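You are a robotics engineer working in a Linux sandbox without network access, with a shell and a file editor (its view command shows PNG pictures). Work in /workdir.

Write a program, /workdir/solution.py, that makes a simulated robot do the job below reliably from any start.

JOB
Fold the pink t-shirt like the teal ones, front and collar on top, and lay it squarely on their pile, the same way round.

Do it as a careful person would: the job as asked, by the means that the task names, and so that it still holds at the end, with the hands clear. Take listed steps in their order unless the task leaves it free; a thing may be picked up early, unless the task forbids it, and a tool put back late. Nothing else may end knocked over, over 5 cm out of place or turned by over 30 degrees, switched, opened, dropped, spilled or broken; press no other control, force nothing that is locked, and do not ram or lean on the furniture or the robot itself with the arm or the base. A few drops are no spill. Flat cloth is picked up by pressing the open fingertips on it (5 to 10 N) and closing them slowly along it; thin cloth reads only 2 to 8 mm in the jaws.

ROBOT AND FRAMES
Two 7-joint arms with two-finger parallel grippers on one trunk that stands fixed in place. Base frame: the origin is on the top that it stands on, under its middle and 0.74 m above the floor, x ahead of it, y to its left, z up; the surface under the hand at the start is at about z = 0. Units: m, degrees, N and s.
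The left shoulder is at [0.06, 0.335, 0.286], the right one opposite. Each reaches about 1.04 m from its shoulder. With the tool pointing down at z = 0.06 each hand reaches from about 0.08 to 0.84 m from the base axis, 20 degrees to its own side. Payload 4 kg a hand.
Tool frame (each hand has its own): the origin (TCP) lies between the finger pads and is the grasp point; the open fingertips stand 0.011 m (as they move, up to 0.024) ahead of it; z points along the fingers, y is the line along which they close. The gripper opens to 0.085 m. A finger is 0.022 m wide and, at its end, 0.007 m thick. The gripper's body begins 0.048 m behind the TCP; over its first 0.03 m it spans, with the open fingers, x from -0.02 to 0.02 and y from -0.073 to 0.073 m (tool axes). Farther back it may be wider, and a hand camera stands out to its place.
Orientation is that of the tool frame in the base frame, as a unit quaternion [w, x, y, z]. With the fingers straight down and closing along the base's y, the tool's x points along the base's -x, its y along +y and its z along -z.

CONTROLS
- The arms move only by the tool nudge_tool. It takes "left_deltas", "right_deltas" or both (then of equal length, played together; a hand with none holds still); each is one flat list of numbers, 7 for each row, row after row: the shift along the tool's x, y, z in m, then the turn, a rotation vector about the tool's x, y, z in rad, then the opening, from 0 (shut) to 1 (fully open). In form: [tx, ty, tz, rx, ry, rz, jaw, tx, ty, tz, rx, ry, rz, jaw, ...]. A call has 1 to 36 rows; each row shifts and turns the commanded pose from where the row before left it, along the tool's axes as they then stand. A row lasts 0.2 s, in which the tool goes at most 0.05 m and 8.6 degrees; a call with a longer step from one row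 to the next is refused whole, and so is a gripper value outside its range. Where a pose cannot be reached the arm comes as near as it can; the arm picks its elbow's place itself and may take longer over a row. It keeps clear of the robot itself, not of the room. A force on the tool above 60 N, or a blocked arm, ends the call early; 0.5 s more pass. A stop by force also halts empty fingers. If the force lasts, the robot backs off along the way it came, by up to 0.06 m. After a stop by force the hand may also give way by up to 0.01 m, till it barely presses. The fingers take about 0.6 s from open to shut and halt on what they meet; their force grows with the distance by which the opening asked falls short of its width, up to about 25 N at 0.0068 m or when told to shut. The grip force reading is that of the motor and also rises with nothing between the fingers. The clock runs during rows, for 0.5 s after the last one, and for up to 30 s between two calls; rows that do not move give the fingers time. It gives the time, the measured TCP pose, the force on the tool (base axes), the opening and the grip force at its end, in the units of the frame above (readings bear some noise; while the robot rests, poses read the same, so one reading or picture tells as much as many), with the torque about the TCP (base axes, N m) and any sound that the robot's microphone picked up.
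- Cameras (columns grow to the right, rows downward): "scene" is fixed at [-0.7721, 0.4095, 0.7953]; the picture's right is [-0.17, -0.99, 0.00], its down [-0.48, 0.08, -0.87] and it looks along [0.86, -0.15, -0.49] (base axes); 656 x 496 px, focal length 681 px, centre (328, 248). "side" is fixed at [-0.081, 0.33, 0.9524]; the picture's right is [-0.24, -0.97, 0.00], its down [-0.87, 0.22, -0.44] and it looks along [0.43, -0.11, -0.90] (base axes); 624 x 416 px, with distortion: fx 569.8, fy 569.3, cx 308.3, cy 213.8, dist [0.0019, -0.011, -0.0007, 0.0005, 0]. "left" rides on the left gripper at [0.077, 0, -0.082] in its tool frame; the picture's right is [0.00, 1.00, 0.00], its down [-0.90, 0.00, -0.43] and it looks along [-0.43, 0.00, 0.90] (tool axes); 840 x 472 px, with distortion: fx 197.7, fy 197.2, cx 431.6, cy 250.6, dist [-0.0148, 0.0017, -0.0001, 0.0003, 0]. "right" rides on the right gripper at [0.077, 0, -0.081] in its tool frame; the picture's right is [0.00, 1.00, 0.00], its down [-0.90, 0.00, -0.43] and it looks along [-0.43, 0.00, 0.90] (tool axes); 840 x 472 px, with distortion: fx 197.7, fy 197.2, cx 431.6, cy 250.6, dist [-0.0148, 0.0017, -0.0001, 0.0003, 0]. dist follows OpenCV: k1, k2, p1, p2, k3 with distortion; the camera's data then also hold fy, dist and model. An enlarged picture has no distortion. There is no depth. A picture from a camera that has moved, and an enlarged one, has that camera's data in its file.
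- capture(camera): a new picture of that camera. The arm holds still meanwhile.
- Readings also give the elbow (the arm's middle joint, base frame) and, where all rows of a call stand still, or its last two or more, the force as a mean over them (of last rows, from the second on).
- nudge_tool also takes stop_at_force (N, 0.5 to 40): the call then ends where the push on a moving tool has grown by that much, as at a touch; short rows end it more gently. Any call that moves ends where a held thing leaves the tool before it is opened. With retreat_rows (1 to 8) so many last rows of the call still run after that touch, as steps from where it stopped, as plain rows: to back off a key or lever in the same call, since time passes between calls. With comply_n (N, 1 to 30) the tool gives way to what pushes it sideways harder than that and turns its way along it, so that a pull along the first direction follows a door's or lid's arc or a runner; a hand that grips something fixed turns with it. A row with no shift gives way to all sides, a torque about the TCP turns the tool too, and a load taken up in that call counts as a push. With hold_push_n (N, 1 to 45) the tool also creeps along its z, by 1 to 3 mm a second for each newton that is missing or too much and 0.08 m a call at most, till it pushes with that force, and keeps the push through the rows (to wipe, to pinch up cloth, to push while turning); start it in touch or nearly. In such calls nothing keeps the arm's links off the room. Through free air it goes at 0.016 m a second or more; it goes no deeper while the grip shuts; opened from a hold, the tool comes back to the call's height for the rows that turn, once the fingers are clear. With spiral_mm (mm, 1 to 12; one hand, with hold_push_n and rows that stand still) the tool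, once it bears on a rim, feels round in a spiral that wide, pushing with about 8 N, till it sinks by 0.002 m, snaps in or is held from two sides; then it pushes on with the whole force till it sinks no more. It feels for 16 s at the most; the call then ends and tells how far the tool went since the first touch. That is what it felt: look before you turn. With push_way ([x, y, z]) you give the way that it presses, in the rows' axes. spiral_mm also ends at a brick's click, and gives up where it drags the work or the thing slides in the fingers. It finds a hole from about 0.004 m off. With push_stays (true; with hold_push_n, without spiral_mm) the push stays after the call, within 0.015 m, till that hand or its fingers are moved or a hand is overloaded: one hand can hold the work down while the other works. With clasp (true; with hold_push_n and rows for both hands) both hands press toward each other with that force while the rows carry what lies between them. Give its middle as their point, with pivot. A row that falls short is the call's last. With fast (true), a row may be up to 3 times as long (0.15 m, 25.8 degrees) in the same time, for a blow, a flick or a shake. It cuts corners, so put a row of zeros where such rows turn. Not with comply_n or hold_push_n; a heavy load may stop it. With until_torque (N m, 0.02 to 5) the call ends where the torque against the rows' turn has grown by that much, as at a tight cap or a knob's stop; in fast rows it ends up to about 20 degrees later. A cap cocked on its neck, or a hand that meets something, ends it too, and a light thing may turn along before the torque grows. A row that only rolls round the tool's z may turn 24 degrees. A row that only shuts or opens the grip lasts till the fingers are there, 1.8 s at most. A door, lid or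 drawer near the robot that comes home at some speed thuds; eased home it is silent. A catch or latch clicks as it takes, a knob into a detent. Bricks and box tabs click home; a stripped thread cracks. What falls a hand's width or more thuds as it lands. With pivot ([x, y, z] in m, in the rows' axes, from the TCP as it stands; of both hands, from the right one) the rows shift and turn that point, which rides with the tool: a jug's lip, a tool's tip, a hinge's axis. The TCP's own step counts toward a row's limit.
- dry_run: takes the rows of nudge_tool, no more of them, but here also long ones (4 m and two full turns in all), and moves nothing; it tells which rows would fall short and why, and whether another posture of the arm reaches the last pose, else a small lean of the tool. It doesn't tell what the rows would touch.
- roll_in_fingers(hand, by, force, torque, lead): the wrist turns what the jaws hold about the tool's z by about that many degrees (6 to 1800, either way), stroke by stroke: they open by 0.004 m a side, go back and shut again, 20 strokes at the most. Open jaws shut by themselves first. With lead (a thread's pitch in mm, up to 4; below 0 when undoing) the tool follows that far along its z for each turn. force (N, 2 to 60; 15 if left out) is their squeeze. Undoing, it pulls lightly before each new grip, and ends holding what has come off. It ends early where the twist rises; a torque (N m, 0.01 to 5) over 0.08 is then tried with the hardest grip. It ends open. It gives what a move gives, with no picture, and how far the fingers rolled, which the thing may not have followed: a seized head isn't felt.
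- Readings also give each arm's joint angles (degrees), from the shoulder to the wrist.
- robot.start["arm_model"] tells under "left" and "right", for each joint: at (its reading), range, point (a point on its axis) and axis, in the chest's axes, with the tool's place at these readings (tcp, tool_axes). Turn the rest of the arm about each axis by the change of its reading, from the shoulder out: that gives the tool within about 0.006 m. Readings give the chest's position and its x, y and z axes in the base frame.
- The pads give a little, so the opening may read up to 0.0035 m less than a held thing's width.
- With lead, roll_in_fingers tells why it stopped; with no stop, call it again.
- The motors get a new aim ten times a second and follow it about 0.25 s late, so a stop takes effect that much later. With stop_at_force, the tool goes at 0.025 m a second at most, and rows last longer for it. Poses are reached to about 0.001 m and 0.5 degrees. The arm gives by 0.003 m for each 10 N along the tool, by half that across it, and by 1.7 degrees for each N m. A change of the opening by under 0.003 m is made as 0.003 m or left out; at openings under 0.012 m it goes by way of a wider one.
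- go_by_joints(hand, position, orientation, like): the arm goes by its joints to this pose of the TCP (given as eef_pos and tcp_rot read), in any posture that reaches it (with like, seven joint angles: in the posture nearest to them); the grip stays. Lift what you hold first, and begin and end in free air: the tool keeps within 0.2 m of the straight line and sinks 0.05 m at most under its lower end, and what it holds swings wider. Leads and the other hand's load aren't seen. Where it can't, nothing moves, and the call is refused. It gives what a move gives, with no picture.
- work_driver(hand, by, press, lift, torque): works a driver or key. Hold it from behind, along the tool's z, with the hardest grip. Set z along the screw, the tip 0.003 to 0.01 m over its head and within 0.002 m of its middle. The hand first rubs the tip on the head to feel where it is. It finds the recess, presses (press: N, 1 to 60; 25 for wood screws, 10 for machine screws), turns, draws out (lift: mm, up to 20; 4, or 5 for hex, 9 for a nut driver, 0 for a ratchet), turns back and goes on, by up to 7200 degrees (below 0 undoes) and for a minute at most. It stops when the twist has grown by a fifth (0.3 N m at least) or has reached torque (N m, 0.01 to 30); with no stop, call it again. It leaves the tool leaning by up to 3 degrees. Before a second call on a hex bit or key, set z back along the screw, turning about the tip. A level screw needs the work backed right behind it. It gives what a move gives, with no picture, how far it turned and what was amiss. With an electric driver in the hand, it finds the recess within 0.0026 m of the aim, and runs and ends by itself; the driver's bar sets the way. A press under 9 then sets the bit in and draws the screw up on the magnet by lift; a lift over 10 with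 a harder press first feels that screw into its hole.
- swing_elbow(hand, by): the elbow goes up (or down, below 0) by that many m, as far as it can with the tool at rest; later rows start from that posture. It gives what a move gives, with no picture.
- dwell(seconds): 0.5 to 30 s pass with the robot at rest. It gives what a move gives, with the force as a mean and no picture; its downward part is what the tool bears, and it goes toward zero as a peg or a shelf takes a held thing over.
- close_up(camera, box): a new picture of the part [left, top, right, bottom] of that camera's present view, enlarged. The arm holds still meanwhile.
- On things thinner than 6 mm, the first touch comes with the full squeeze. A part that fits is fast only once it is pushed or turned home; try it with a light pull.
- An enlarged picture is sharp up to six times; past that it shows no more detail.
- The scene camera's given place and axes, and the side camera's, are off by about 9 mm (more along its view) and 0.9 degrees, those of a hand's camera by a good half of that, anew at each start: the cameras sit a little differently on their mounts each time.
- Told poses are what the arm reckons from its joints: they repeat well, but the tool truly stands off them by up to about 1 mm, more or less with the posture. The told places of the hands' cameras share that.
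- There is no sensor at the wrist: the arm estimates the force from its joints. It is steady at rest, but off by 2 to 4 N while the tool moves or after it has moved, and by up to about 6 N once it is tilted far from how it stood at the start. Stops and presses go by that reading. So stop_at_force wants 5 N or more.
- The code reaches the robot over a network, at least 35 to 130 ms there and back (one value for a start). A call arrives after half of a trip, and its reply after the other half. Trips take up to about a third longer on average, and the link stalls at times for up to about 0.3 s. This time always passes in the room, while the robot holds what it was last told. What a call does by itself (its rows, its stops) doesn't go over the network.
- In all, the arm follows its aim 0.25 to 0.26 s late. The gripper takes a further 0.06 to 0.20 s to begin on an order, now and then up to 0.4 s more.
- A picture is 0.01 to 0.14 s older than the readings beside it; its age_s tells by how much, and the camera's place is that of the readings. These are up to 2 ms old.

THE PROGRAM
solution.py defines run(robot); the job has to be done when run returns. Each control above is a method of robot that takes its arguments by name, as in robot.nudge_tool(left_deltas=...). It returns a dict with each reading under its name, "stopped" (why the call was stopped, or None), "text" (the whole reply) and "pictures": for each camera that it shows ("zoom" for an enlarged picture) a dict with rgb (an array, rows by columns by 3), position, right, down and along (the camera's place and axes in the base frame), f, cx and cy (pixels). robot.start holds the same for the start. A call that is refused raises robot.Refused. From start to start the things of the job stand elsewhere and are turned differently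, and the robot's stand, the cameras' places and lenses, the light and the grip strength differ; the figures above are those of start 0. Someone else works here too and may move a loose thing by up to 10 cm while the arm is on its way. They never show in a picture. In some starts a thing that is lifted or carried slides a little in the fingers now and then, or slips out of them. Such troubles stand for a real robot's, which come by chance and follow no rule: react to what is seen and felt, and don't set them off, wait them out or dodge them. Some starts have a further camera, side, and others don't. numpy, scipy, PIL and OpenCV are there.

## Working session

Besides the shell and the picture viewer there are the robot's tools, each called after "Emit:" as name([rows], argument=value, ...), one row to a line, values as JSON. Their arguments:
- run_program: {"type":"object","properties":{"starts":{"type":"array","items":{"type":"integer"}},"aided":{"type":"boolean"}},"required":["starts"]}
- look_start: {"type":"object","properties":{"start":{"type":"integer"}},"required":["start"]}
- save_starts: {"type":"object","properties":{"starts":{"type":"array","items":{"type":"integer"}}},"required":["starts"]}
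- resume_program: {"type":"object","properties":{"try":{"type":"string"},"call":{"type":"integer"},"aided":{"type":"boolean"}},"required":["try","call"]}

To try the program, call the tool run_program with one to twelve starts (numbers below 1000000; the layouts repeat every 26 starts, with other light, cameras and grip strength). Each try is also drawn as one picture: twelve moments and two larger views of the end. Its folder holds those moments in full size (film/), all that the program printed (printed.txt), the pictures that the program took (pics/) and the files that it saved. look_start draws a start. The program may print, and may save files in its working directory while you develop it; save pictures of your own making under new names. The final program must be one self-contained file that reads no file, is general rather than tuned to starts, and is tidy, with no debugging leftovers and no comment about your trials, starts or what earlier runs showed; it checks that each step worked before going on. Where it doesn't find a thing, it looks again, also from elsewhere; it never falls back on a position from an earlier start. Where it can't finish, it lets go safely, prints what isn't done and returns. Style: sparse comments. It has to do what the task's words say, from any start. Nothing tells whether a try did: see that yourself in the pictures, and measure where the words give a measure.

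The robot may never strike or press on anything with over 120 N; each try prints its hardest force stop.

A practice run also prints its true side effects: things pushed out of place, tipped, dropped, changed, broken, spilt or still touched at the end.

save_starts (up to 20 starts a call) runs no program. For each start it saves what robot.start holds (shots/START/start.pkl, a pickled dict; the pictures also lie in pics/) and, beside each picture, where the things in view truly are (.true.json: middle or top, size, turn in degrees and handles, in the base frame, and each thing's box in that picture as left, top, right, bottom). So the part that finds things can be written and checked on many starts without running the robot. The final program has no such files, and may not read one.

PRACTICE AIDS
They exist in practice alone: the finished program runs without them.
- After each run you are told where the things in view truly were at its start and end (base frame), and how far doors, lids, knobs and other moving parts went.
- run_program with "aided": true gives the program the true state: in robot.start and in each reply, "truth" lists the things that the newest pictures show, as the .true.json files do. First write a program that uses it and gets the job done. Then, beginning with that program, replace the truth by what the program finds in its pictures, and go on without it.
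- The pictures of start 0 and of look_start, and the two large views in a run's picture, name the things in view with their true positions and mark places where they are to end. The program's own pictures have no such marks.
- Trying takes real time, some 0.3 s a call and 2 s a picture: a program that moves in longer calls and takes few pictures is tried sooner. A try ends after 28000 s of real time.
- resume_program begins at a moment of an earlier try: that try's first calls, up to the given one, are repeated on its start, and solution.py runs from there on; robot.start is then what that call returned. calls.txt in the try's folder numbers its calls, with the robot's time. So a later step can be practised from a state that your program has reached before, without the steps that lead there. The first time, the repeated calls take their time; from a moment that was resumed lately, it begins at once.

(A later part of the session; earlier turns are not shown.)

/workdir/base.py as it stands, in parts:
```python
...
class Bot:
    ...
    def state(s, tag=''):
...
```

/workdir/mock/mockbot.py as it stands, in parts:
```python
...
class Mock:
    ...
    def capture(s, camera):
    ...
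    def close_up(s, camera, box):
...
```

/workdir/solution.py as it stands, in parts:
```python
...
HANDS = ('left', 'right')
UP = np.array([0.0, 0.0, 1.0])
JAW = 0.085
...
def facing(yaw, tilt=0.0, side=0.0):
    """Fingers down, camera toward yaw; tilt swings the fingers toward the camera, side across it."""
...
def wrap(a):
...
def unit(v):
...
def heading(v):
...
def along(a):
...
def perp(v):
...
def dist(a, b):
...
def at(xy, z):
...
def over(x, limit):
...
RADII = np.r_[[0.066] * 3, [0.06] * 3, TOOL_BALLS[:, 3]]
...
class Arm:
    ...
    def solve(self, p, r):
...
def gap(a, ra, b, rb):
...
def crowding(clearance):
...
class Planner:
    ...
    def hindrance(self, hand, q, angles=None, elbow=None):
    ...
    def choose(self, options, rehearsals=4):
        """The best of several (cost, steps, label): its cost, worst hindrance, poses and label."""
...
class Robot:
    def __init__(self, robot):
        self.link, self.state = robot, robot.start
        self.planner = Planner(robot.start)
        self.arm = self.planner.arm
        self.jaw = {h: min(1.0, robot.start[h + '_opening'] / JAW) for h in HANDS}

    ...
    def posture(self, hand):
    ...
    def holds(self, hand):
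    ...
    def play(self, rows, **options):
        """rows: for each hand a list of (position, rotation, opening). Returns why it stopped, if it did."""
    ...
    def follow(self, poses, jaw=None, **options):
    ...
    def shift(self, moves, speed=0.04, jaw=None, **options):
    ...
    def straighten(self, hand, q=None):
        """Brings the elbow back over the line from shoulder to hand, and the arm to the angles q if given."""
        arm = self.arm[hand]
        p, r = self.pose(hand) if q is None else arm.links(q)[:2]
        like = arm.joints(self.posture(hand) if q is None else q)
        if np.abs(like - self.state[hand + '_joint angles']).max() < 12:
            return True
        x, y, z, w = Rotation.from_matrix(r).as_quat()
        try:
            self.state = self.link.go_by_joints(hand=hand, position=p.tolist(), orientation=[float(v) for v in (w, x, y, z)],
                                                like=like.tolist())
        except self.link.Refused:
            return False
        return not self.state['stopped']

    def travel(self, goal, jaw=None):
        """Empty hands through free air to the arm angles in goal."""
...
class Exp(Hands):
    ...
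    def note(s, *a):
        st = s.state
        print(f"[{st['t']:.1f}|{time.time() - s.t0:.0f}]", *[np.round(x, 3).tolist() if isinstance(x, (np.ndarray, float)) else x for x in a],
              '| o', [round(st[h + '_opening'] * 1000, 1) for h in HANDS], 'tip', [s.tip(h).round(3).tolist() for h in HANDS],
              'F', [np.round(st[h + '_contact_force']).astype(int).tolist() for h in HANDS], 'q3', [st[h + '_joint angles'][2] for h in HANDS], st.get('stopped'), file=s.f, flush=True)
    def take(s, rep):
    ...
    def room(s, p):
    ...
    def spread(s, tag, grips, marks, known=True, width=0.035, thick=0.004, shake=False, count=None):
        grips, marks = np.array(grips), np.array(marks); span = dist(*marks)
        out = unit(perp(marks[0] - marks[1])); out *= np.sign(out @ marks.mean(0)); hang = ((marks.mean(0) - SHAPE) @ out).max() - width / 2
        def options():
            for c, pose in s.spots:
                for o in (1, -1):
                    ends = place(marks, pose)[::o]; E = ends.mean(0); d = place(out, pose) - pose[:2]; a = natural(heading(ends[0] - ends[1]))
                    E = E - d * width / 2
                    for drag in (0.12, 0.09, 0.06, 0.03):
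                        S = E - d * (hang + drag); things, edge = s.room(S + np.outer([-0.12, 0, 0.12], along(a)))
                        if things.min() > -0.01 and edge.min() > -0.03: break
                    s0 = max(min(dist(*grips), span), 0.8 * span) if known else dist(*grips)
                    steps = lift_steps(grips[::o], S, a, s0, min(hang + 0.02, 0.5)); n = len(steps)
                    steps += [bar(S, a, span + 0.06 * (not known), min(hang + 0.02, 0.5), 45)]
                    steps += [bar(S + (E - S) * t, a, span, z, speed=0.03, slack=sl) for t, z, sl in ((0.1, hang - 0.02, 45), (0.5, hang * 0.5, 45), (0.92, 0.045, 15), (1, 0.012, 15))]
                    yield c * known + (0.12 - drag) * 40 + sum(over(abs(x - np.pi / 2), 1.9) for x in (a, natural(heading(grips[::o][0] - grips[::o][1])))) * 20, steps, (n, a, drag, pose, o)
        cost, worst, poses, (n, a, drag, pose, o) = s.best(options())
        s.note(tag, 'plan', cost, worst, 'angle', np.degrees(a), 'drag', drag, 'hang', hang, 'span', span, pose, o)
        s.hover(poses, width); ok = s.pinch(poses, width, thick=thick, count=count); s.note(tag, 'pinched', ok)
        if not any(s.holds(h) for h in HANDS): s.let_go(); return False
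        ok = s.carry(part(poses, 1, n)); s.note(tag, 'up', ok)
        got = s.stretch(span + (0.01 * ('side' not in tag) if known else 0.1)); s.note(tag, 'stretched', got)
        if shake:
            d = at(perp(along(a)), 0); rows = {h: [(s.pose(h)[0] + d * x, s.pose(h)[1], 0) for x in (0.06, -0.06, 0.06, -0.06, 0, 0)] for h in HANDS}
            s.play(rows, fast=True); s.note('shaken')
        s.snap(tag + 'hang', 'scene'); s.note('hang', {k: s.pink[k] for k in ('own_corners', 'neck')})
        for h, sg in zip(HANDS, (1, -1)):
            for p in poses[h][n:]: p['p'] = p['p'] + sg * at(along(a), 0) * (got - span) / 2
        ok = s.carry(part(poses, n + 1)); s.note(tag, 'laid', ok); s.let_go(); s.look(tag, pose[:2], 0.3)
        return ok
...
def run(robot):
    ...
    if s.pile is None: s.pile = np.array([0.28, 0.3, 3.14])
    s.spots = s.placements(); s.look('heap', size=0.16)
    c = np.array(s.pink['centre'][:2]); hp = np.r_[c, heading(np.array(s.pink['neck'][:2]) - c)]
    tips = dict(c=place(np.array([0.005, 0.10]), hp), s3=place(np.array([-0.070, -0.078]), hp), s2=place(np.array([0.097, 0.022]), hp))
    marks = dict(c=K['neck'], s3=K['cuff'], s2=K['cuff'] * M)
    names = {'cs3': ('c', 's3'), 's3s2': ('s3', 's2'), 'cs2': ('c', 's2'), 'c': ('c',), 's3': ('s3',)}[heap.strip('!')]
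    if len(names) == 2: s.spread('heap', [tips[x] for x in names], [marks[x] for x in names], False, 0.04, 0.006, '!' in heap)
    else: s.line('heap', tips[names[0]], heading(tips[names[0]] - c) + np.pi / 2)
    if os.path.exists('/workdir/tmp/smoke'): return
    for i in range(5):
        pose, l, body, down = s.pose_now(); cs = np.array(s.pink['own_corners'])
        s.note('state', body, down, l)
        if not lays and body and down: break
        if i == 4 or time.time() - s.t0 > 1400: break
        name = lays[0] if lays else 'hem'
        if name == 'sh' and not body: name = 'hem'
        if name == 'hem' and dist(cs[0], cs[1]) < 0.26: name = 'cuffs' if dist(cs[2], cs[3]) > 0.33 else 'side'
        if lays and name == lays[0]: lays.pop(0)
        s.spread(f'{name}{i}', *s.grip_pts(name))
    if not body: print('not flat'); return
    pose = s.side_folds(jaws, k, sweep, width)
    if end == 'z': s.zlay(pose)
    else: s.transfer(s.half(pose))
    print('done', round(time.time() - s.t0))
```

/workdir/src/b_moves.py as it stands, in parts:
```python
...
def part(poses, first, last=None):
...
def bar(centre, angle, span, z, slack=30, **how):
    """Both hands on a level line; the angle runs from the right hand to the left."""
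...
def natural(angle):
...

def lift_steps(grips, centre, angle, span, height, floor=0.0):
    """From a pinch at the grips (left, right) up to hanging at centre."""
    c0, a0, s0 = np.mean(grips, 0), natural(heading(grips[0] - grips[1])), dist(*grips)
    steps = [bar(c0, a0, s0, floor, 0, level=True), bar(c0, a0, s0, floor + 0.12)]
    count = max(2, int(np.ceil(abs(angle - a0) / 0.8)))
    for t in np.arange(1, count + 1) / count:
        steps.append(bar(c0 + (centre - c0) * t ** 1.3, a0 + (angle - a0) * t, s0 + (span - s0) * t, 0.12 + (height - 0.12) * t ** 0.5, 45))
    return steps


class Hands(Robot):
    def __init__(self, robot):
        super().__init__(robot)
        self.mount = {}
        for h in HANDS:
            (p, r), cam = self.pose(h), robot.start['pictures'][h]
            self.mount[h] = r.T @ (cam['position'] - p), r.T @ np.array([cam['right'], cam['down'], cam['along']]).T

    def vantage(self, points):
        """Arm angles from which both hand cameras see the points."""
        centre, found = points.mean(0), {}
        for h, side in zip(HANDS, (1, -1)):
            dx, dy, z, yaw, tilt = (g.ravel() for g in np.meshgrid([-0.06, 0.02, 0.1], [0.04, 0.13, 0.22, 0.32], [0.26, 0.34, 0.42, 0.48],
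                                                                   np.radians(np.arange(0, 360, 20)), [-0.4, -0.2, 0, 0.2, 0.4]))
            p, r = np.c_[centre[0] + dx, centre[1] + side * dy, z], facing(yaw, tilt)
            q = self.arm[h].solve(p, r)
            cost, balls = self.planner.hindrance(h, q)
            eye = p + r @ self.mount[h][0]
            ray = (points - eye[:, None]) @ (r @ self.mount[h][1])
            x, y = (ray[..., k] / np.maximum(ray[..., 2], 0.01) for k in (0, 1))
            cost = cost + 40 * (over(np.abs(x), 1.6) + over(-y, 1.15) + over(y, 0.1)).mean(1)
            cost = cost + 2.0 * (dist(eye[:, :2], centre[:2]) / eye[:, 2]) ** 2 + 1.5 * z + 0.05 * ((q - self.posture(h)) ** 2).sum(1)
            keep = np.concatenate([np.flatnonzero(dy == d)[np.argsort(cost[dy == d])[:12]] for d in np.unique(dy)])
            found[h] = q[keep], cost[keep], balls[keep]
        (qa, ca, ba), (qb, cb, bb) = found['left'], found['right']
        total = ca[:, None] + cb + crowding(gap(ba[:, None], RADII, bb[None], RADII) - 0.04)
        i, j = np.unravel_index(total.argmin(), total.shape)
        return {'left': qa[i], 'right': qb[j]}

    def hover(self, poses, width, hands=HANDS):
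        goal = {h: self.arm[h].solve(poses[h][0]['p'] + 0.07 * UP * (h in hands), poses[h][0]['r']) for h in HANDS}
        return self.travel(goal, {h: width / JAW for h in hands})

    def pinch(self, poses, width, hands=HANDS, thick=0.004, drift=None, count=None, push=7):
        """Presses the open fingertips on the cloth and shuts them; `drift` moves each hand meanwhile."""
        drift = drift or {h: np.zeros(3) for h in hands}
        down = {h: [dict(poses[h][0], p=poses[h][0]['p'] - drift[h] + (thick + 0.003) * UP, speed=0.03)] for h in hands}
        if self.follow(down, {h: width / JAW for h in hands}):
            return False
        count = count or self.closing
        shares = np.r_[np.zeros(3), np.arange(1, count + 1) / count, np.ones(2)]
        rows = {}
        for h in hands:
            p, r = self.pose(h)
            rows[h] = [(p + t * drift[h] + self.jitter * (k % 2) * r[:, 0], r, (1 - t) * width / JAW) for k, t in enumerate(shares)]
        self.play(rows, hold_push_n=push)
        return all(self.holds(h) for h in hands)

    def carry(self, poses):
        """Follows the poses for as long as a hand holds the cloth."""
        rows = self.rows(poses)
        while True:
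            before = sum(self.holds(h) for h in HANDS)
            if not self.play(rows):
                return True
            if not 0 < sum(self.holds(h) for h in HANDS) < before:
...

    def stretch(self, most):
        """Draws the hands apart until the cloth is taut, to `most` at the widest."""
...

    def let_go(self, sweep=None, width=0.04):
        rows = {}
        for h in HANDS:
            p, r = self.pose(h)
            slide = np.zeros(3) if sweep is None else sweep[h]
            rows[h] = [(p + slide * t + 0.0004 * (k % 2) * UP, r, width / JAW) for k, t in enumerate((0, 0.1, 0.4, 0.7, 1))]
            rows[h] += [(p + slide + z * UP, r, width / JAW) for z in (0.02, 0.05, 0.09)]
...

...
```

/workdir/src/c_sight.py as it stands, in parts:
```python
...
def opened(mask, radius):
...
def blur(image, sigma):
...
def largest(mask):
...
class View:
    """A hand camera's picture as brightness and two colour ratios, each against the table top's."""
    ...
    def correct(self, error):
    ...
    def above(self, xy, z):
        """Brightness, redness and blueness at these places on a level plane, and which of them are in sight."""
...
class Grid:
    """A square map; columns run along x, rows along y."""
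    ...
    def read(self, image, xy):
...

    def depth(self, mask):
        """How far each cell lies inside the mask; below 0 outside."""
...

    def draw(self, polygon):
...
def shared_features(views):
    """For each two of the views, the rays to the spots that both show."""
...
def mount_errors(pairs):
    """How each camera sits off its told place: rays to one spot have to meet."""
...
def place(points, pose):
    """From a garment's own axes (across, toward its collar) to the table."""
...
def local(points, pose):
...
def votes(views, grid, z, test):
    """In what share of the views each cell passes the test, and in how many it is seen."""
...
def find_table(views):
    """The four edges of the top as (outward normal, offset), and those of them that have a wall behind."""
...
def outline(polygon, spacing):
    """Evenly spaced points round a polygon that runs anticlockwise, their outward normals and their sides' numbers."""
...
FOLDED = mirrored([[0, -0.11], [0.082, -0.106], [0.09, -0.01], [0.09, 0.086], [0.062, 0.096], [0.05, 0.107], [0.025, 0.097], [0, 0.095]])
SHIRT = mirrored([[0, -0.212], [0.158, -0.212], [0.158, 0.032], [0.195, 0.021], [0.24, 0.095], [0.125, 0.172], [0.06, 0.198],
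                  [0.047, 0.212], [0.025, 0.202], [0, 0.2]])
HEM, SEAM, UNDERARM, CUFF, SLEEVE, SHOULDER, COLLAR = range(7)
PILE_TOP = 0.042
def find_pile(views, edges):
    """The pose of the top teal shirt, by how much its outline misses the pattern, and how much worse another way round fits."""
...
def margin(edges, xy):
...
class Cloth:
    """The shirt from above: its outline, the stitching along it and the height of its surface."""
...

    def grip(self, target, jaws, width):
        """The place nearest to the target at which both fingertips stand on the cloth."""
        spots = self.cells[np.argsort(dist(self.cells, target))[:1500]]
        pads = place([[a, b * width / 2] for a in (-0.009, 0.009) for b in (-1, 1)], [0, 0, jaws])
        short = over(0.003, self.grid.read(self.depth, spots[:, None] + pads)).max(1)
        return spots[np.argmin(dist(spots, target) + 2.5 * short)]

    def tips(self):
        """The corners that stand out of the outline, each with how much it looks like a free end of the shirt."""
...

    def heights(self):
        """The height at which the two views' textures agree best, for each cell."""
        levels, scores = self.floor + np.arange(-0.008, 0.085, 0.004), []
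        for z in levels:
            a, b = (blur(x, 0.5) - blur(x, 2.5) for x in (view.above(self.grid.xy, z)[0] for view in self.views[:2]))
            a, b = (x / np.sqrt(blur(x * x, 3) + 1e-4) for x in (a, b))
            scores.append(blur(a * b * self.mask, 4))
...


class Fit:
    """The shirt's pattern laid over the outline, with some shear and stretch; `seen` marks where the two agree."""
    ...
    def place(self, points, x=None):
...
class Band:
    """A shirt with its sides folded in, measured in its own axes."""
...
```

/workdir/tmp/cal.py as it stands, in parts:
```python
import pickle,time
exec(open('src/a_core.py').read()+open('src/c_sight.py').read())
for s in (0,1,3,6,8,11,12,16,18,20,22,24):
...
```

```bash
cd /workdir; python3 - <<'E'
s=open('src/c_sight.py').read()
s=s.replace('''    def grip(self, target, jaws, width):
        """The place nearest to the target at which both fingertips stand on the cloth."""
        spots = self.cells[np.argsort(dist(self.cells, target))[:1500]]
''','''    def grip(self, target, jaws, width, firm=0.0):
        """The place nearest to the target at which both fingertips stand on the cloth; `firm` resists a shift along the jaws."""
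        spots = self.cells[np.argsort(dist(self.cells, target))[:1500]]
''').replace("return spots[np.argmin(dist(spots, target) + 2.5 * short)]","return spots[np.argmin(dist(spots, target) + 2.5 * short + firm * np.abs((spots - target) @ along(jaws)))]")
s=s.replace('''    def heights(self):
        """The height at which the two views' textures agree best, for each cell."""
        levels, scores = self.floor + np.arange(-0.008, 0.085, 0.004), []
        for z in levels:
            a, b = (blur(x, 0.5) - blur(x, 2.5) for x in (view.above(self.grid.xy, z)[0] for view in self.views[:2]))
''','''    def heights(self):
        """The height at which the last two views' textures agree best, for each cell."""
        levels, scores = self.floor + np.arange(-0.008, 0.085, 0.004), []
        for z in levels:
            a, b = (blur(x, 0.5) - blur(x, 2.5) for x in (view.above(self.grid.xy, z)[0] for view in self.views[-2:]))
''')
s=s.replace('''    def depth(self, mask):''','''    def pick(self, image, xy):
        cell = np.clip((xy - self.corner) / self.step + 0.5, 0, len(image) - 1).astype(int)
        return image[cell[..., 1], cell[..., 0]]

    def depth(self, mask):''')
open('src/c_sight.py','w').write(s)
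s=open('src/b_moves.py').read()
s=s.replace('''            found[h] = q[keep], cost[keep], balls[keep]
        (qa, ca, ba), (qb, cb, bb) = found['left'], found['right']
        total = ca[:, None] + cb + crowding(gap(ba[:, None], RADII, bb[None], RADII) - 0.04)
''','''            found[h] = q[keep], cost[keep], balls[keep]
        (qa, ca, ba), (qb, cb, bb) = found['left'], found['right']
        total = ca[:, None] + cb + crowding(gap(ba[:, None], RADII, bb[None], RADII) - 0.04)
''')
a=s.index('    def pinch('); b=s.index('    def carry(')
s=s[:a]+'''    def pinch(self, poses, width, thick, push=7):
        """Presses the open fingertips on the cloth and shuts them."""
        if self.follow({h: [dict(poses[h][0], p=poses[h][0]['p'] + (thick + 0.003) * UP, speed=0.03)] for h in HANDS}):
            return False
        rows = {}
        for h in HANDS:
            p, r = self.pose(h)
            rows[h] = [(p + 0.0004 * (k % 2) * r[:, 0], r, share * width / JAW) for k, share in enumerate((1, 1, 1, 0.5, 0, 0, 0))]
        self.play(rows, hold_push_n=push)
        return all(self.holds(h) for h in HANDS)

'''+s[b:]
s=s.replace('''    def hover(self, poses, width, hands=HANDS):
        goal = {h: self.arm[h].solve(poses[h][0]['p'] + 0.07 * UP * (h in hands), poses[h][0]['r']) for h in HANDS}
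        return self.travel(goal, {h: width / JAW for h in hands})
''','''    def hover(self, poses, width):
        goal = {h: self.arm[h].solve(poses[h][0]['p'] + 0.08 * UP, poses[h][0]['r']) for h in HANDS}
        return self.travel(goal, dict.fromkeys(HANDS, width / JAW))
''')
s=s.replace('''    def let_go(self, sweep=None, width=0.04):
        rows = {}
        for h in HANDS:
            p, r = self.pose(h)
            slide = np.zeros(3) if sweep is None else sweep[h]
''','''    def let_go(self, slide=np.zeros(3), width=0.04):
        rows = {}
        for h in HANDS:
            p, r = self.pose(h)
''')
s=s.replace('''def lift_steps(grips, centre, angle, span, height, floor=0.0):
    """From a pinch at the grips (left, right) up to hanging at centre."""
    c0, a0, s0 = np.mean(grips, 0), natural(heading(grips[0] - grips[1])), dist(*grips)
    steps = [bar(c0, a0, s0, floor, 0, level=True), bar(c0, a0, s0, floor + 0.12)]
    count = max(2, int(np.ceil(abs(angle - a0) / 0.8)))
    for t in np.arange(1, count + 1) / count:
        steps.append(bar(c0 + (centre - c0) * t ** 1.3, a0 + (angle - a0) * t, s0 + (span - s0) * t, 0.12 + (height - 0.12) * t ** 0.5, 45))
    return steps
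''','''def lift_steps(grips, centre, angle, span, height, floor=0.0, rise=0.12, slack=45):
    """From a pinch at the grips (left, right) up to hanging at centre."""
    c0, a0, s0 = np.mean(grips, 0), natural(heading(grips[0] - grips[1])), dist(*grips)
    steps = [bar(c0, a0, s0, floor, 0, level=True), bar(c0, a0, s0, rise, min(slack, 30))]
    count = max(2, int(np.ceil(abs(angle - a0) / 0.8)))
    for t in np.arange(1, count + 1) / count:
        steps.append(bar(c0 + (centre - c0) * t ** 1.3, a0 + (angle - a0) * t, s0 + (span - s0) * t, rise + (height - rise) * t ** 0.5, slack))
    return steps
''')
open('src/b_moves.py','w').write(s)
E
cat > src/d_job.py <<'E'


# ---------------------------------------------------------------- the job

MIRROR = np.array([-1, 1])
FOLD = 0.09  # from the shirt's middle to each side fold
LIMIT = 6  # the worst hindrance that a plan may have


def ring(centre, radius):
    return np.c_[np.asarray(centre)[:2] + radius * along(np.arange(8) * np.pi / 4), np.zeros(8)]


def frame(ends, inside):
    """The pose midway between two points that faces away from `inside`."""
    middle, normal = np.mean(ends, 0), perp(ends[0] - ends[1])
    return np.r_[middle, heading(normal if normal @ (middle - inside) > 0 else -normal)]


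def crooked(angle):
    """What it costs to have the line between the hands at this angle."""
    return (over(np.abs(natural(angle) - np.pi / 2), 1.0) / 0.5) ** 2 + 100 * (np.abs(natural(angle) - np.pi / 2) > 2.0)


class Lay:
    """Taking the shirt up at two grips and drawing it out on the table. Places are given across and along the way it is
    drawn, from the middle of the hands at the end: `rest` is its outline then, `later` the grips that may come next,
    and each of `ways` a cost and a list of (along, height, slack of the jaws)."""

    def __init__(self, name, grips, inside, span, rest, ways, later, flips=(False,), width=0.035, thick=0.004, spare=0.01):
        self.name, self.span, self.rest, self.ways, self.later, self.flips = name, span, rest, ways, later, flips
        self.start = frame(np.array(grips), inside)
        self.grips = np.array(sorted(grips, key=lambda grip: local(grip, self.start)[0]))
        self.width, self.thick, self.spare, self.sweep, self.outlook, self.slack = width, thick, spare, 0.0, None, 45


def drawn_out(hang):
    return [(cost, [(-hang - drag - 0.04, min(hang + 0.04, 0.49), 45), (0.06 - hang - drag, hang - 0.025, 45),
                    (-(hang + drag) / 2, 0.48 * hang, 45), (-0.04, 0.045, 15), (0, 0.012, 15)])
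            for cost, drag in ((0, 0.11), (1.5, 0.07), (5, 0.03))]


class Job(Hands):
    def __init__(self, robot):
        super().__init__(robot)
        self.pairs, self.errors = [], dict.fromkeys(HANDS, np.zeros(6))
        self.edges = self.pile = self.spot = None
        self.room = Grid((0.2, 0), 1.0, 0.005)

    def shoot(self, hand, points=None):
        """A picture from the hand's camera, enlarged round the points if there are any."""
        balls = [self.planner.fixed]
        for h in HANDS:
            own = np.c_[self.arm[h].balls(self.posture(h), np.array(self.state[h + '_elbow'])), RADII * 1.25]
            balls.append(own[:6] if h == hand else own)
        if points is None:
            picture = self.link.capture(camera=hand)['pictures'][hand]
        else:
            (p, r), lens = self.pose(hand), self.link.start['pictures'][hand]
            rays = (points - p - r @ self.mount[hand][0]) @ (r @ self.mount[hand][1])
            pixels = rays[:, :2] / np.maximum(rays[:, 2:], 0.05) * lens['f'] + [lens['cx'], lens['cy']]
            size = np.array(lens['rgb'].shape[1::-1]) - 1
            box = np.r_[np.clip(pixels.min(0) - 8, 0, size - 60), np.clip(pixels.max(0) + 8, 60, size)]
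            picture = self.link.close_up(camera=hand, box=[int(v) for v in box])['pictures']['zoom']
        return View(picture, hand, np.vstack(balls))

    def settle(self, views):
        self.pairs = self.pairs[:6] + self.pairs[6:][-12:] + shared_features(views)
        self.errors = mount_errors(self.pairs)
        for view in views:
            view.correct(self.errors[view.hand])
        return views

    def look(self, centre, radius, stereo=False):
        points = ring(centre, radius)
        self.travel(self.vantage(points), dict.fromkeys(HANDS, 1.0))
        views = [self.shoot(h, points) for h in HANDS]
        if stereo:
            hand = min(HANDS, key=lambda h: dist(views[HANDS.index(h)].eye[:2], centre[:2]))
            views.sort(key=lambda view: view.hand == hand)
            self.shift({hand: np.array([0, 0.07 if hand == 'left' else -0.07, 0])})
            views.append(self.shoot(hand, points))
        return self.settle(views)

    def overview(self, turn=0.4):
        for h in sorted(HANDS, key=lambda h: abs(self.tip(h)[1])):
            side = 1 if h == 'left' else -1
            self.straighten(h, self.arm[h].solve(at((0.33, 0.16 * side), 0.42), facing(-turn * side, -0.2)))
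        return self.settle([self.shoot(h) for h in HANDS])

    def survey(self):
        """Finds the table, the pile and the shirt."""
        views = []
        for turn in (0.4, 0.0, 0.8):
            views += self.overview(turn)
            self.edges, self.planner.walls = find_table(views)
            self.pile, self.spot = find_pile(views, self.edges)[0], self.spot_shirt(views)
            if self.pile is not None and self.spot is not None and self.measure_pile():
                return True
        return False

    def spot_shirt(self, views):
        share, _ = votes(views, self.room, 0.015, is_pink)
        mask = largest(opened((share > 0.6) & (margin(self.edges, self.room.xy) > 0), 1))
        return self.room.xy[mask].mean(0) if mask.sum() * self.room.step ** 2 > 0.004 else None

    def measure_pile(self):
        for radius in (0.19, 0.24, 0.3):
            pose, miss, lead = find_pile(self.look(self.pile, radius), self.edges)
            self.note('pile', pose, miss, lead)
            if pose is not None:
                self.pile = pose
                if miss < 0.005 and lead > 1.5:
                    self.chart()
                    return True
        return False

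    def chart(self):
        """Clearances on the table: from what stands tall, from the pile and from the edge."""
        xy = self.room.xy
        self.tall = np.min([dist(xy, ball[:2]) - ball[3] for ball in self.planner.fixed if ball[2] < 0.12], 0)
        if self.planner.walls:
            self.tall = np.minimum(self.tall, margin(self.planner.walls, xy))
        self.free = np.minimum(self.tall, -self.room.depth(self.room.draw(place(FOLDED, self.pile))) - 0.01)
        self.edge = margin(self.edges, xy)

    def see_shirt(self, radius=0.3, floor=0.0, stereo=False):
        cloth = None
        for attempt in range(3):
            cloth = Cloth(self.look(self.spot, radius, stereo), self.spot, self.edges, floor)
            if cloth.found and cloth.hidden.mean() < 0.04 + 0.1 * attempt:
                self.spot = cloth.centre
                break
            spot = self.spot_shirt(self.overview(0.4 * attempt) if not cloth.found else [self.shoot(h) for h in HANDS])
            self.spot, radius = self.spot if spot is None else spot, radius + 0.05
        return cloth if cloth.found else None

    def stretched(self, hand, xy, z):
        """A rough cost of having the hand there."""
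        shoulder = self.arm[hand].shoulder
        reach = dist(xy, shoulder[:2])
        return (over(reach, 0.66 - 0.35 * over(z, 0.25)) / 0.05) ** 2 + (over(0.2, reach) / 0.04) ** 2 \
            + (over(-xy[..., 1] * np.sign(shoulder[1]), 0.22) / 0.08) ** 2 + (over(0.1, xy[..., 0]) / 0.04) ** 2

    def places(self, lay):
        """For each way round, the best place for the lay by clearances and reach."""
        grid, found = Grid((0.28, 0), 0.7, 0.02), []
        xy = grid.xy[self.room.pick(np.minimum(self.edge, self.free), grid.xy) > 0.02]

        def short(chart, points, need, scale):
            return (over(need, self.room.pick(chart, place(points, poses)).min(1)) / scale) ** 2

        for angle, flip in itertools.product(np.radians(np.arange(0, 360, 15)), lay.flips):
            poses, mirror = np.c_[xy, np.full(len(xy), angle)], MIRROR if flip else 1
            rest, ends = lay.rest * mirror, np.array([[-lay.span / 2, 0], [lay.span / 2, 0]]) * mirror
            orders = [k for k in (1, -1) if crooked(heading(np.subtract(*place(ends, poses[0])[::k])))
                      + crooked(heading(np.subtract(*lay.grips[::k]))) < 100]
            if not orders:
                continue
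            base = short(self.free, rest, 0.02, 0.01) + short(self.edge, rest, 0.01, 0.02) + short(self.free, ends, 0.05, 0.02)
            base = base + np.min([short(self.free, pair * mirror, 0.07, 0.025) + short(self.edge, pair * mirror, 0.04, 0.015) + np.min(
                [sum(self.stretched(h, place(p, poses), 0) for h, p in zip(HANDS, (pair * mirror)[::k]))
                 + crooked(heading(np.subtract(*place(pair * mirror, poses[0])[::k]))) for k in (1, -1)], 0) for pair in lay.later], 0)
            keep = np.argsort(base)[:150]
            poses, base, best = poses[keep], base[keep], {}
            for extra, way in lay.ways:
                reaches = np.array([w[0] for w in way])
                across = np.linspace(rest[:, 0].min(), rest[:, 0].max(), 9)
                curtain = np.dstack(np.meshgrid(across, np.linspace(reaches.min(), max(reaches.max(), 0), 8))).reshape(-1, 2)
                swept = np.vstack([rest - [0, over(rest[:, 1].min() - reaches[0], 0.03) * t] for t in (0.5, 1)])
                cost = base + extra + short(self.tall, curtain, 0.015, 0.012) + short(self.free, swept, 0.0, 0.015) \
                    + short(self.edge, swept, -0.02, 0.025) + short(self.edge, ends * 0.5 + [0, reaches[0]], -0.02, 0.02)
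                for k in orders:
                    total = cost + sum(self.stretched(h, place(end + [0, w[0]], poses), w[1]) for h, end in zip(HANDS, ends[::k])
                                       for w in (way[0], way[-1])) / 2
                    if k not in best or total.min() < best[k][0]:
                        best[k] = total.min(), poses[total.argmin()], ends[::k], lay.grips[::k], way
            found += best.values()
        return sorted(found, key=lambda option: option[0])

    def plan(self, lay):
        options = []
        for cost, pose, ends, grips, way in self.places(lay)[:16]:
            angle, ahead = natural(heading(np.subtract(*place(ends, pose)))), along(pose[2])
            start = pose[:2] + ahead * way[0][0]
            span = np.clip(dist(*grips), 0.75 * lay.span, lay.span)
            steps = lift_steps(grips, start, angle, span, way[0][1], self.floor(grips), slack=lay.slack)
            curtains = [np.linspace(s['left'].p[:2], s['right'].p[:2], 5) for s in steps[2:]]
            cost += (over(0.04, self.room.pick(self.tall, np.array(curtains)).min()) / 0.02) ** 2
            cost += lay.outlook(pose) if lay.outlook else 0
            label = len(steps), pose, cost
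            steps += [bar(pose[:2] + ahead * q, angle, lay.span, z, slack, speed=0.03) for q, z, slack in way]
            options.append((cost, steps, label))
        return self.planner.choose(options, 6) if options else None

    def floor(self, grips):
        return PILE_TOP * (np.abs(local(grips, self.pile)) < [0.11, 0.13]).all(1).any()

    def perform(self, lay, plan):
        _, worst, poses, (count, pose, _) = plan
        self.note(lay.name, 'plan', plan[0], plan[3][2], worst, pose, lay.grips, lay.span)
        if worst > LIMIT or not self.hover(poses, lay.width):
            return False
        if not self.pinch(poses, lay.width, lay.thick):
            self.note('missed')
            self.let_go()
            return False
        self.note('pinched')
        done = self.carry(part(poses, 1, count))
        self.note('up', done)
        if done:
            span = self.stretch(lay.span + lay.spare)
            self.note('stretched', span)
            self.watch(lay.name + 'hang')
            for left, right in zip(poses['left'][count:], poses['right'][count:]):
                change = unit((left['p'] - right['p']) * [1, 1, 0]) * (span - lay.span) / 2
                left['p'], right['p'] = left['p'] + change, right['p'] - change
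        if not self.carry(part(poses, count + done)):
            done = False
            self.note('blocked')
            self.carry(part(poses, -1)) or self.carry({h: poses[h][count - 1:0:-1] for h in HANDS})
        done = done and all(self.holds(h) for h in HANDS)
        self.note('laid', done)
        self.let_go(at(along(pose[2]), 0) * lay.sweep, lay.width)
        self.spot = place(lay.rest.mean(0), pose)
        return done

    def watch(self, tag):
        pass

    def spread(self, name, cloth, targets, marks, later, flips, **how):
        """The lay that holds the shirt at the pattern's two marks, which now lie near the targets."""
        width = how.get('width', 0.035)
        grips = np.array(targets)
        for _ in range(2):
            grips = np.array([cloth.grip(t, heading(grips[0] - grips[1]) + np.pi / 2, width) for t in targets])
        marks = np.array(marks)
        held = frame(marks, np.zeros(2))
        rest, later = local(outline(SHIRT, 0.05)[0], held) + [0, width / 2], local(np.array(later), held) + [0, width / 2]
        hang = -rest[:, 1].min()
        return Lay(name, grips, cloth.centre, dist(*marks), rest, drawn_out(hang), later, flips, **how)

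    def open_up(self, cloth, tries):
        """Lays from the ends that stand out of a crumpled shirt, the likeliest first."""
        pairs = [(dist(a[0], b[0]) + a[1] + b[1], a, b) for a, b in itertools.combinations(cloth.tips(), 2) if 0.13 < dist(a[0], b[0]) < 0.5]
        pairs.sort(key=lambda pair: -pair[0])
        for _, a, b in pairs[tries % 3:][:4]:
            span = max(0.27, dist(a[0], b[0]))
            jaws = heading(a[0] - b[0]) + np.pi / 2
            grips = [cloth.grip(tip[0], jaws, 0.04) for tip in (a, b)]
            rest = outline(np.array([[-0.17, -0.37], [0.17, -0.37], [span / 2 + 0.03, 0.02], [-span / 2 - 0.03, 0.02]]), 0.05)[0]
            later = np.array([[[s * 0.13, -0.04], [s * 0.14, -0.3]] for s in (1, -1)])
            yield Lay('heap', grips, cloth.centre, span, rest, drawn_out(0.41), later, (False, True), 0.04, max(a[2], b[2], 0.006), 0.07)
E
cat > x_exp.py <<'E'


import os, time, json
CORNER, CUFFMARK = np.array([0.14, -0.195]), np.array([0.205, 0.085])
LINE = np.array([[FOLD, -0.196], [FOLD, 0.166]])
STRIP = outline(np.array([[-FOLD, -0.212], [FOLD, -0.212], [FOLD, 0.2], [-FOLD, 0.2]]), 0.05)[0]

class Exp(Job):
    def __init__(s, robot, P):
        super().__init__(robot); s.t0 = time.time(); s.f = open('log.txt', 'w'); s.P = P; s.tag = 'first'; s.count = 0; s.truth = {}
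    def note(s, *a):
        st = s.state
        print(f"[{st['t']:.0f}|{time.time() - s.t0:.0f}]", *[np.round(x, 3).tolist() if isinstance(x, (np.ndarray, float)) else x for x in a],
              '| o', [round(st[h + '_opening'] * 1000, 1) for h in HANDS], 'tip', [s.tip(h).round(3).tolist() for h in HANDS],
              'F', [np.round(st[h + '_contact_force']).astype(int).tolist() for h in HANDS], 'q3', [st[h + '_joint angles'][2] for h in HANDS], st.get('stopped'), file=s.f, flush=True)
    def settle(s, views):
        views = super().settle(views); s.count += 1
        for v in views: v.jpg = cv2.imencode('.jpg', v.rgb[..., ::-1], [cv2.IMWRITE_JPEG_QUALITY, 95])[1]
        import pickle
        pickle.dump(dict(views=[dict(hand=v.hand, jpg=v.jpg, told=v.told, k=v.k, lens=v.lens, clear=np.packbits(v.clear), error=s.errors[v.hand]) for v in views],
                         edges=s.edges, pile=s.pile, spot=s.spot, t=s.state['t']), open(f'k{s.count:02d}_{s.tag}.pkl', 'wb'))
        return views
    def watch(s, tag):
        if 'fold' in tag or 'pile' in tag:
            for c in ('scene', 'side', 'left'):
                if c in s.link.start['pictures']: cv2.imwrite(f'w{s.count:02d}_{tag}_{c}.jpg', s.link.capture(camera=c)['pictures'][c]['rgb'][..., ::-1])
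    def attempt(s, lays):
        for lay in lays:
            plan = s.plan(lay)
            if plan and plan[1] <= LIMIT:
                s.tag = lay.name; s.end = plan[3][1]; s.last = lay
                return s.perform(lay, plan)
            s.note('no plan', lay.name, plan and plan[1])
        return None
    def fold_lay(s, grips, inside, side, p, name='fold'):
        width = p.get('width', 0.035); w = width / 2; held = frame(LINE * [side, 1], np.zeros(2))
        rest = local(STRIP, held) + [0, w]; later = [local(np.array([[0.07, -0.016], [-0.07, -0.016]]), held) + [0, w]]
        hang = FOLD + 0.24 - w
        if p.get('single'):
            rest = np.vstack([rest, local(outline(SHIRT, 0.05)[0], held) + [0, w]]); rest = rest[rest[:, 1] < w + 0.005]
            ways = [(c, [(q, z, 15) for q, z, _ in way[:3]] + [(-0.075, 0.065, 15), (0, 0.012, 15)]) for c, way in drawn_out(hang)]
        else:
            xr, hr = p['xr'], p['hr']
            ways = [(0, [(xr + 0.24, hang + 0.03, 15), (xr + 0.17, hang - 0.03, 15), (xr + 0.03, hr + 0.015, 15), (xr, hr, 15), (xr + 0.05, hr - 0.012, 15), (-0.07, 0.062, 15), (0, 0.012, 15)])]
            rest = np.vstack([rest, local(np.array([[-side * 0.0, 0.1]]), held) + [0, xr + 0.24 + FOLD]])
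        lay = Lay(name, grips, inside, dist(*LINE), rest, ways, later, (False,), width, 0.006, 0.012); lay.sweep = p.get('sweep', 0.012); lay.slack = 30
        lay.collar = np.sign(local(np.array([side * FOLD, 1.0]), held)[0])
        def outlook(pose):
            ahead = pose[2] - lay.collar * np.pi / 2
            return s.planner.choose(s.pile_options(np.r_[place(later[0].mean(0), pose), ahead], 0.14, s.P['end'], short=True), 0)[0] / 2
        lay.outlook = outlook
        return lay
    def pile_options(s, held, span, p, short=False, floor=0.0, shift=(0, 0)):
        w = p.get('width', 0.045) / 2; hang = 0.228 - w
        for k in (1, -1):
            marks = np.array([[-span / 2, 0], [span / 2, 0]])[::k]
            grips, ends = place(marks, held), place(marks, s.pile); angle = natural(heading(ends[0] - ends[1]))
            cost = crooked(angle) + crooked(heading(grips[0] - grips[1]))
            end = -0.108 + w + shift[1]
            way = [(p.get('from', 0.14), PILE_TOP + hang + 0.025), (p.get('from', 0.14), PILE_TOP + hang - p.get('dip', 0.035)), (0.085, PILE_TOP + hang - p.get('dip', 0.035) - 0.015), (end + 0.05, PILE_TOP + 0.055), (end, PILE_TOP + 0.016)]
            spot = lambda q: place([shift[0], q], s.pile)
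            steps = lift_steps(grips, spot(way[0][0]), angle, span, way[0][1], floor, rise=floor + hang + 0.04, slack=15)
            if short: yield cost, [steps[0], steps[len(steps) // 2 + 1], steps[-1]], 0; continue
            if cost < 100 or k == -1:
                yield cost, steps + [bar(spot(q), angle, span, z, 15, speed=0.025) for q, z in way], (len(steps), np.r_[spot(end), s.pile[2] + np.pi], cost)
    def to_pile(s, held, span, p, floor=0.0, name='pile'):
        plan = s.planner.choose(s.pile_options(held, span, p, floor=floor))
        lay = Lay(name, place(np.array([[-span / 2, 0], [span / 2, 0]]), held), place([0, 1], held), span, np.array([[0, -0.09]]), None, None, width=p.get('width', 0.045), thick=0.014, spare=0.0)
        lay.sweep = p.get('sweep', 0.012); s.tag = name; s.note('hind', [[round(float(s.planner.hindrance(h, x['q'])[0]), 1) for x in plan[2][h]] for h in HANDS])
        return s.perform(lay, plan)
    def flatten(s, cloth):
        tries = 0
        for k in range(7):
            if cloth is None: return None, None, None
            fit = Fit.best(cloth); front = len(cloth.print) > 100
            corner = {x: min(fit.share(fit.stitched, HEM, x, CORNER * [x, 1], 0.1), fit.share(fit.seen, SEAM, x, CORNER * [x, 1], 0.1)) for x in (1, -1)}
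            line = {x: min(fit.share(fit.stitched, HEM, x, LINE[0] * [x, 1], 0.07), fit.share(fit.seen, SHOULDER, x), fit.share(fit.seen, SEAM, x), fit.share(fit.seen, COLLAR) + 0.1) for x in (1, -1)}
            s.note('state', fit.score, fit.cover, fit.stray, fit.x, front, 'corner', np.array(list(corner.values())), 'line', np.array(list(line.values())))
            sides = [x for x in sorted(line, key=lambda x: -line[x]) if line[x] > 0.6]
            if front and fit.cover > 0.88 and sides and (k > 2 or not s.P.get('hem')): return cloth, fit, sides
            lays = []; lines = [LINE, LINE * MIRROR]; corners = [[CORNER, CORNER * MIRROR]]
            if fit.cover > 0.45 and fit.score > 0.45:
                if min(corner.values()) > 0.55:
                    lays.append(s.spread('hem', cloth, fit.place(SHIRT[1] * [[1, 1], [-1, 1]]), [[0.144, -0.19], [-0.144, -0.19]], lines, (not front,)))
                for x in sorted(corner, key=lambda x: -corner[x]):
                    cells = local(cloth.cells, fit.pose) * [x, 1]; arm = (cells[:, 0] > 0.13) & (cells[:, 1] > -0.01)
                    if corner[x] > 0.55 and arm.sum() > 50:
                        tip = cloth.cells[arm][np.argmax(cells[arm] @ [1, 0.3])]
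                        lays.append(s.spread('side', cloth, [fit.place(SHIRT[1] * [x, 1]), tip], [CORNER * [x, 1], CUFFMARK * [x, 1]], lines + corners, (not front,), spare=0.035))
                if min(fit.share(fit.seen, SHOULDER, x) for x in (1, -1)) > 0.6 and fit.share(fit.seen, COLLAR) > 0.6:
                    lays.append(s.spread('sh', cloth, fit.place([[0.13, 0.17], [-0.13, 0.17]]), [[0.125, 0.15], [-0.125, 0.15]], lines + corners, (not front,)))
            if s.attempt(lays) is None:
                if k: cloth = s.see_shirt(0.25, stereo=True)
                if s.attempt(s.open_up(cloth, tries)) is None: return None, None, None
                tries += 1
            if os.path.exists('/workdir/tmp/smoke'): s.see_shirt(); return None, None, None
            cloth = s.see_shirt()
        return None, None, None
    def band(s, ahead):
        cloth = s.see_shirt(0.26, stereo=True); b = Band(cloth, ahead)
        s.note('band', b.pose, 'w', b.width, 'taper', b.taper, 'len', b.length, 'neck', b.neck, b.neck_fault, 'out', b.sides[:, 1].max() - b.width / 2, -b.sides[:, 0].min() - b.width / 2)
        return b

def E(**k): return k
VARIANTS = {
    1: E(f=[E(xr=-0.20, hr=0.15), E(xr=-0.20, hr=0.17)], end=E(inset=0.02)),
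    2: E(f=[E(xr=-0.22, hr=0.16), E(xr=-0.18, hr=0.16)], end=E(inset=0.016, width=0.035), hem=1),
    4: E(f=[E(xr=-0.18, hr=0.14), E(xr=-0.22, hr=0.14)], end=E(inset=0.02, width=0.06)),
    5: E(f=[E(xr=-0.20, hr=0.16, width=0.05), E(xr=-0.20, hr=0.16, width=0.025)], end=E(inset=0.025, dip=0.02), hem=1),
    7: E(f=[E(xr=-0.24, hr=0.13, sweep=0.025), E(xr=-0.2, hr=0.13, sweep=0.0)], end=E(inset=0.014, sweep=0.025)),
    13: E(f=[E(single=1), E(second=1, up=0.15, back=0.14)], end=E(inset=0.02), hem=1),
    14: E(f=[E(single=1), E(second=1, up=0.17, back=0.18)], end=E(inset=0.02, width=0.055)),
    17: E(f=[E(single=1, width=0.045), E(second=1, up=0.15, back=0.17)], end=E(inset=0.02, sweep=0.0)),
    0: E(f=[E(xr=-0.21, hr=0.15)], end=E(inset=0.02)),
    3: E(f=[E(xr=-0.19, hr=0.15)], end=E(inset=0.02)),
    11: E(f=[E(xr=-0.21, hr=0.14)], end=E(inset=0.02)),
    20: E(f=[E(xr=-0.20, hr=0.155)], end=E(inset=0.02)),
}

def run(robot):
    n = int(os.getcwd().split('start')[-1]); P = VARIANTS.get(n % 26, VARIANTS[0]); s = Exp(robot, P)
    if not s.survey(): print('no survey'); return
    s.tag = 'start'; cloth, fit, sides = s.flatten(s.see_shirt(0.18, stereo=True))
    if cloth is None: print('not flat'); return
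    def line_grips(cloth, fit, x, width):
        t = fit.place([[x * FOLD, -0.212], [x * FOLD, 0.186]]); return [cloth.grip(q, heading(t[0] - t[1]) + np.pi / 2, width, 3) for q in t]
    p = P['f'][0]
    if s.attempt(s.fold_lay(line_grips(cloth, fit, x, p.get('width', 0.035)), fit.pose[:2], x, p) for x in sides) is None: print('no fold'); return
    ahead = s.end[2] - s.last.collar * np.pi / 2; side = s.last.collar * -1
    for p in P['f'][1:]:
        if p.get('second'):
            cloth = s.see_shirt(); fit = Fit.best(cloth); x = max((1, -1), key=lambda x: fit.share(fit.seen, SEAM, x)); s.note('second', fit.x, fit.score, x)
            grips = np.array(line_grips(cloth, fit, x, 0.035)); pose = frame(grips, fit.pose[:2]); d = along(pose[2])
            def options():
                for k in (1, -1):
                    a = natural(heading(np.subtract(*grips[::k])))
                    way = [(-0.04, 0.06), (-p['back'] * 0.8, p['up']), (-p['back'], p['up'] + 0.005), (-p['back'] + 0.05, p['up'] - 0.02), (-0.08, 0.062), (-0.015, 0.012)]
                    yield crooked(a), [bar(pose[:2], a, dist(*grips), 0, 0, level=True)] + [bar(pose[:2] + d * q, a, dist(*grips), z, 15, speed=0.025) for q, z in way], (3, pose, 0)
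            lay = Lay('fold2', grips, fit.pose[:2], dist(*grips), np.array([[0, -0.09]]), None, None, thick=0.006, spare=0); lay.sweep = 0.012; s.tag = 'fold2'
            s.perform(lay, s.planner.choose(options()))
        else:
            b = s.band(ahead); width = p.get('width', 0.035); lays = []
            if b.length < 0.38: break
            for x in sorted((1, -1), key=lambda x: -x * local(s.end[:2], b.pose)[0])[:1]:
                t = place(np.array([[b.edges(v)[(x + 1) // 2] - x * (width / 2 + 0.003), v] for v in (b.bottom, b.top - 0.026)]), b.pose)
                lays.append(s.fold_lay([b.cloth.grip(q, b.pose[2] + np.pi / 2, width, 3) for q in t], b.pose[:2], x, p, 'refold'))
            if s.attempt(lays) is not None: ahead = s.end[2] - s.last.collar * np.pi / 2
    b = s.band(ahead); p = P['end']; v = b.top - 0.228; e = b.edges(v)
    if b.length < 0.36: print('bad band'); return
    s.tag = 'pilelook'; s.measure_pile()
    s.to_pile(np.r_[place([e.mean(), v], b.pose), b.pose[2]], max(e[1] - e[0] - 2 * p['inset'], 0.125), p)
    s.spot = s.pile[:2]; cloth = s.see_shirt(0.2, PILE_TOP + 0.01, stereo=True)
    b = Band(cloth, s.pile[2]); s.note('final', local(b.pose, s.pile), wrap(b.pose[2] - s.pile[2]), b.width, b.length)
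    if n % 2 and b.length < 0.27 and b.width < 0.22:
        v = b.bottom + p.get('width', 0.045) / 2 + 0.004; e = b.edges(v + 0.01)
        s.to_pile(np.r_[place([e.mean(), v], b.pose), b.pose[2]], max(e[1] - e[0] - 2 * p['inset'], 0.125), p, PILE_TOP + 0.01, 'repile')
        s.spot = s.pile[:2]; s.see_shirt(0.2, PILE_TOP + 0.01, stereo=True)
    print('done', round(time.time() - s.t0))
E
cat src/[a-d]_*.py x_exp.py > solution.py; python3 -c "import solution"; cat runs/011_start2/v01_first_left.json | head -c 500
```

```text
{"position": [0.4146, 0.1241, 0.4838], "right": [-0.3902, -0.9207, 0.0015], "down": [-0.7358, 0.3128, 0.6007], "along": [-0.5536, 0.2333, -0.7995], "f": 197.7, "cx": 431.6, "cy": 250.6, "fy": 197.2, "dist": [-0.0148, 0.0017, -0.0001, 0.0003, 0.0], "model": "radial", "age_s": 0.036, "pink": {"name": "pink t-shirt", "centre": [0.282, -0.033, 0.028], "corners": [[0.376, -0.108, 0.013], [0.294, 0.079, 0.011], [0.164, 0.012, 0.008], [0.281, -0.132, 0.038]], "top_z": 0.073, "own_corners": [[0.346, -0.
```

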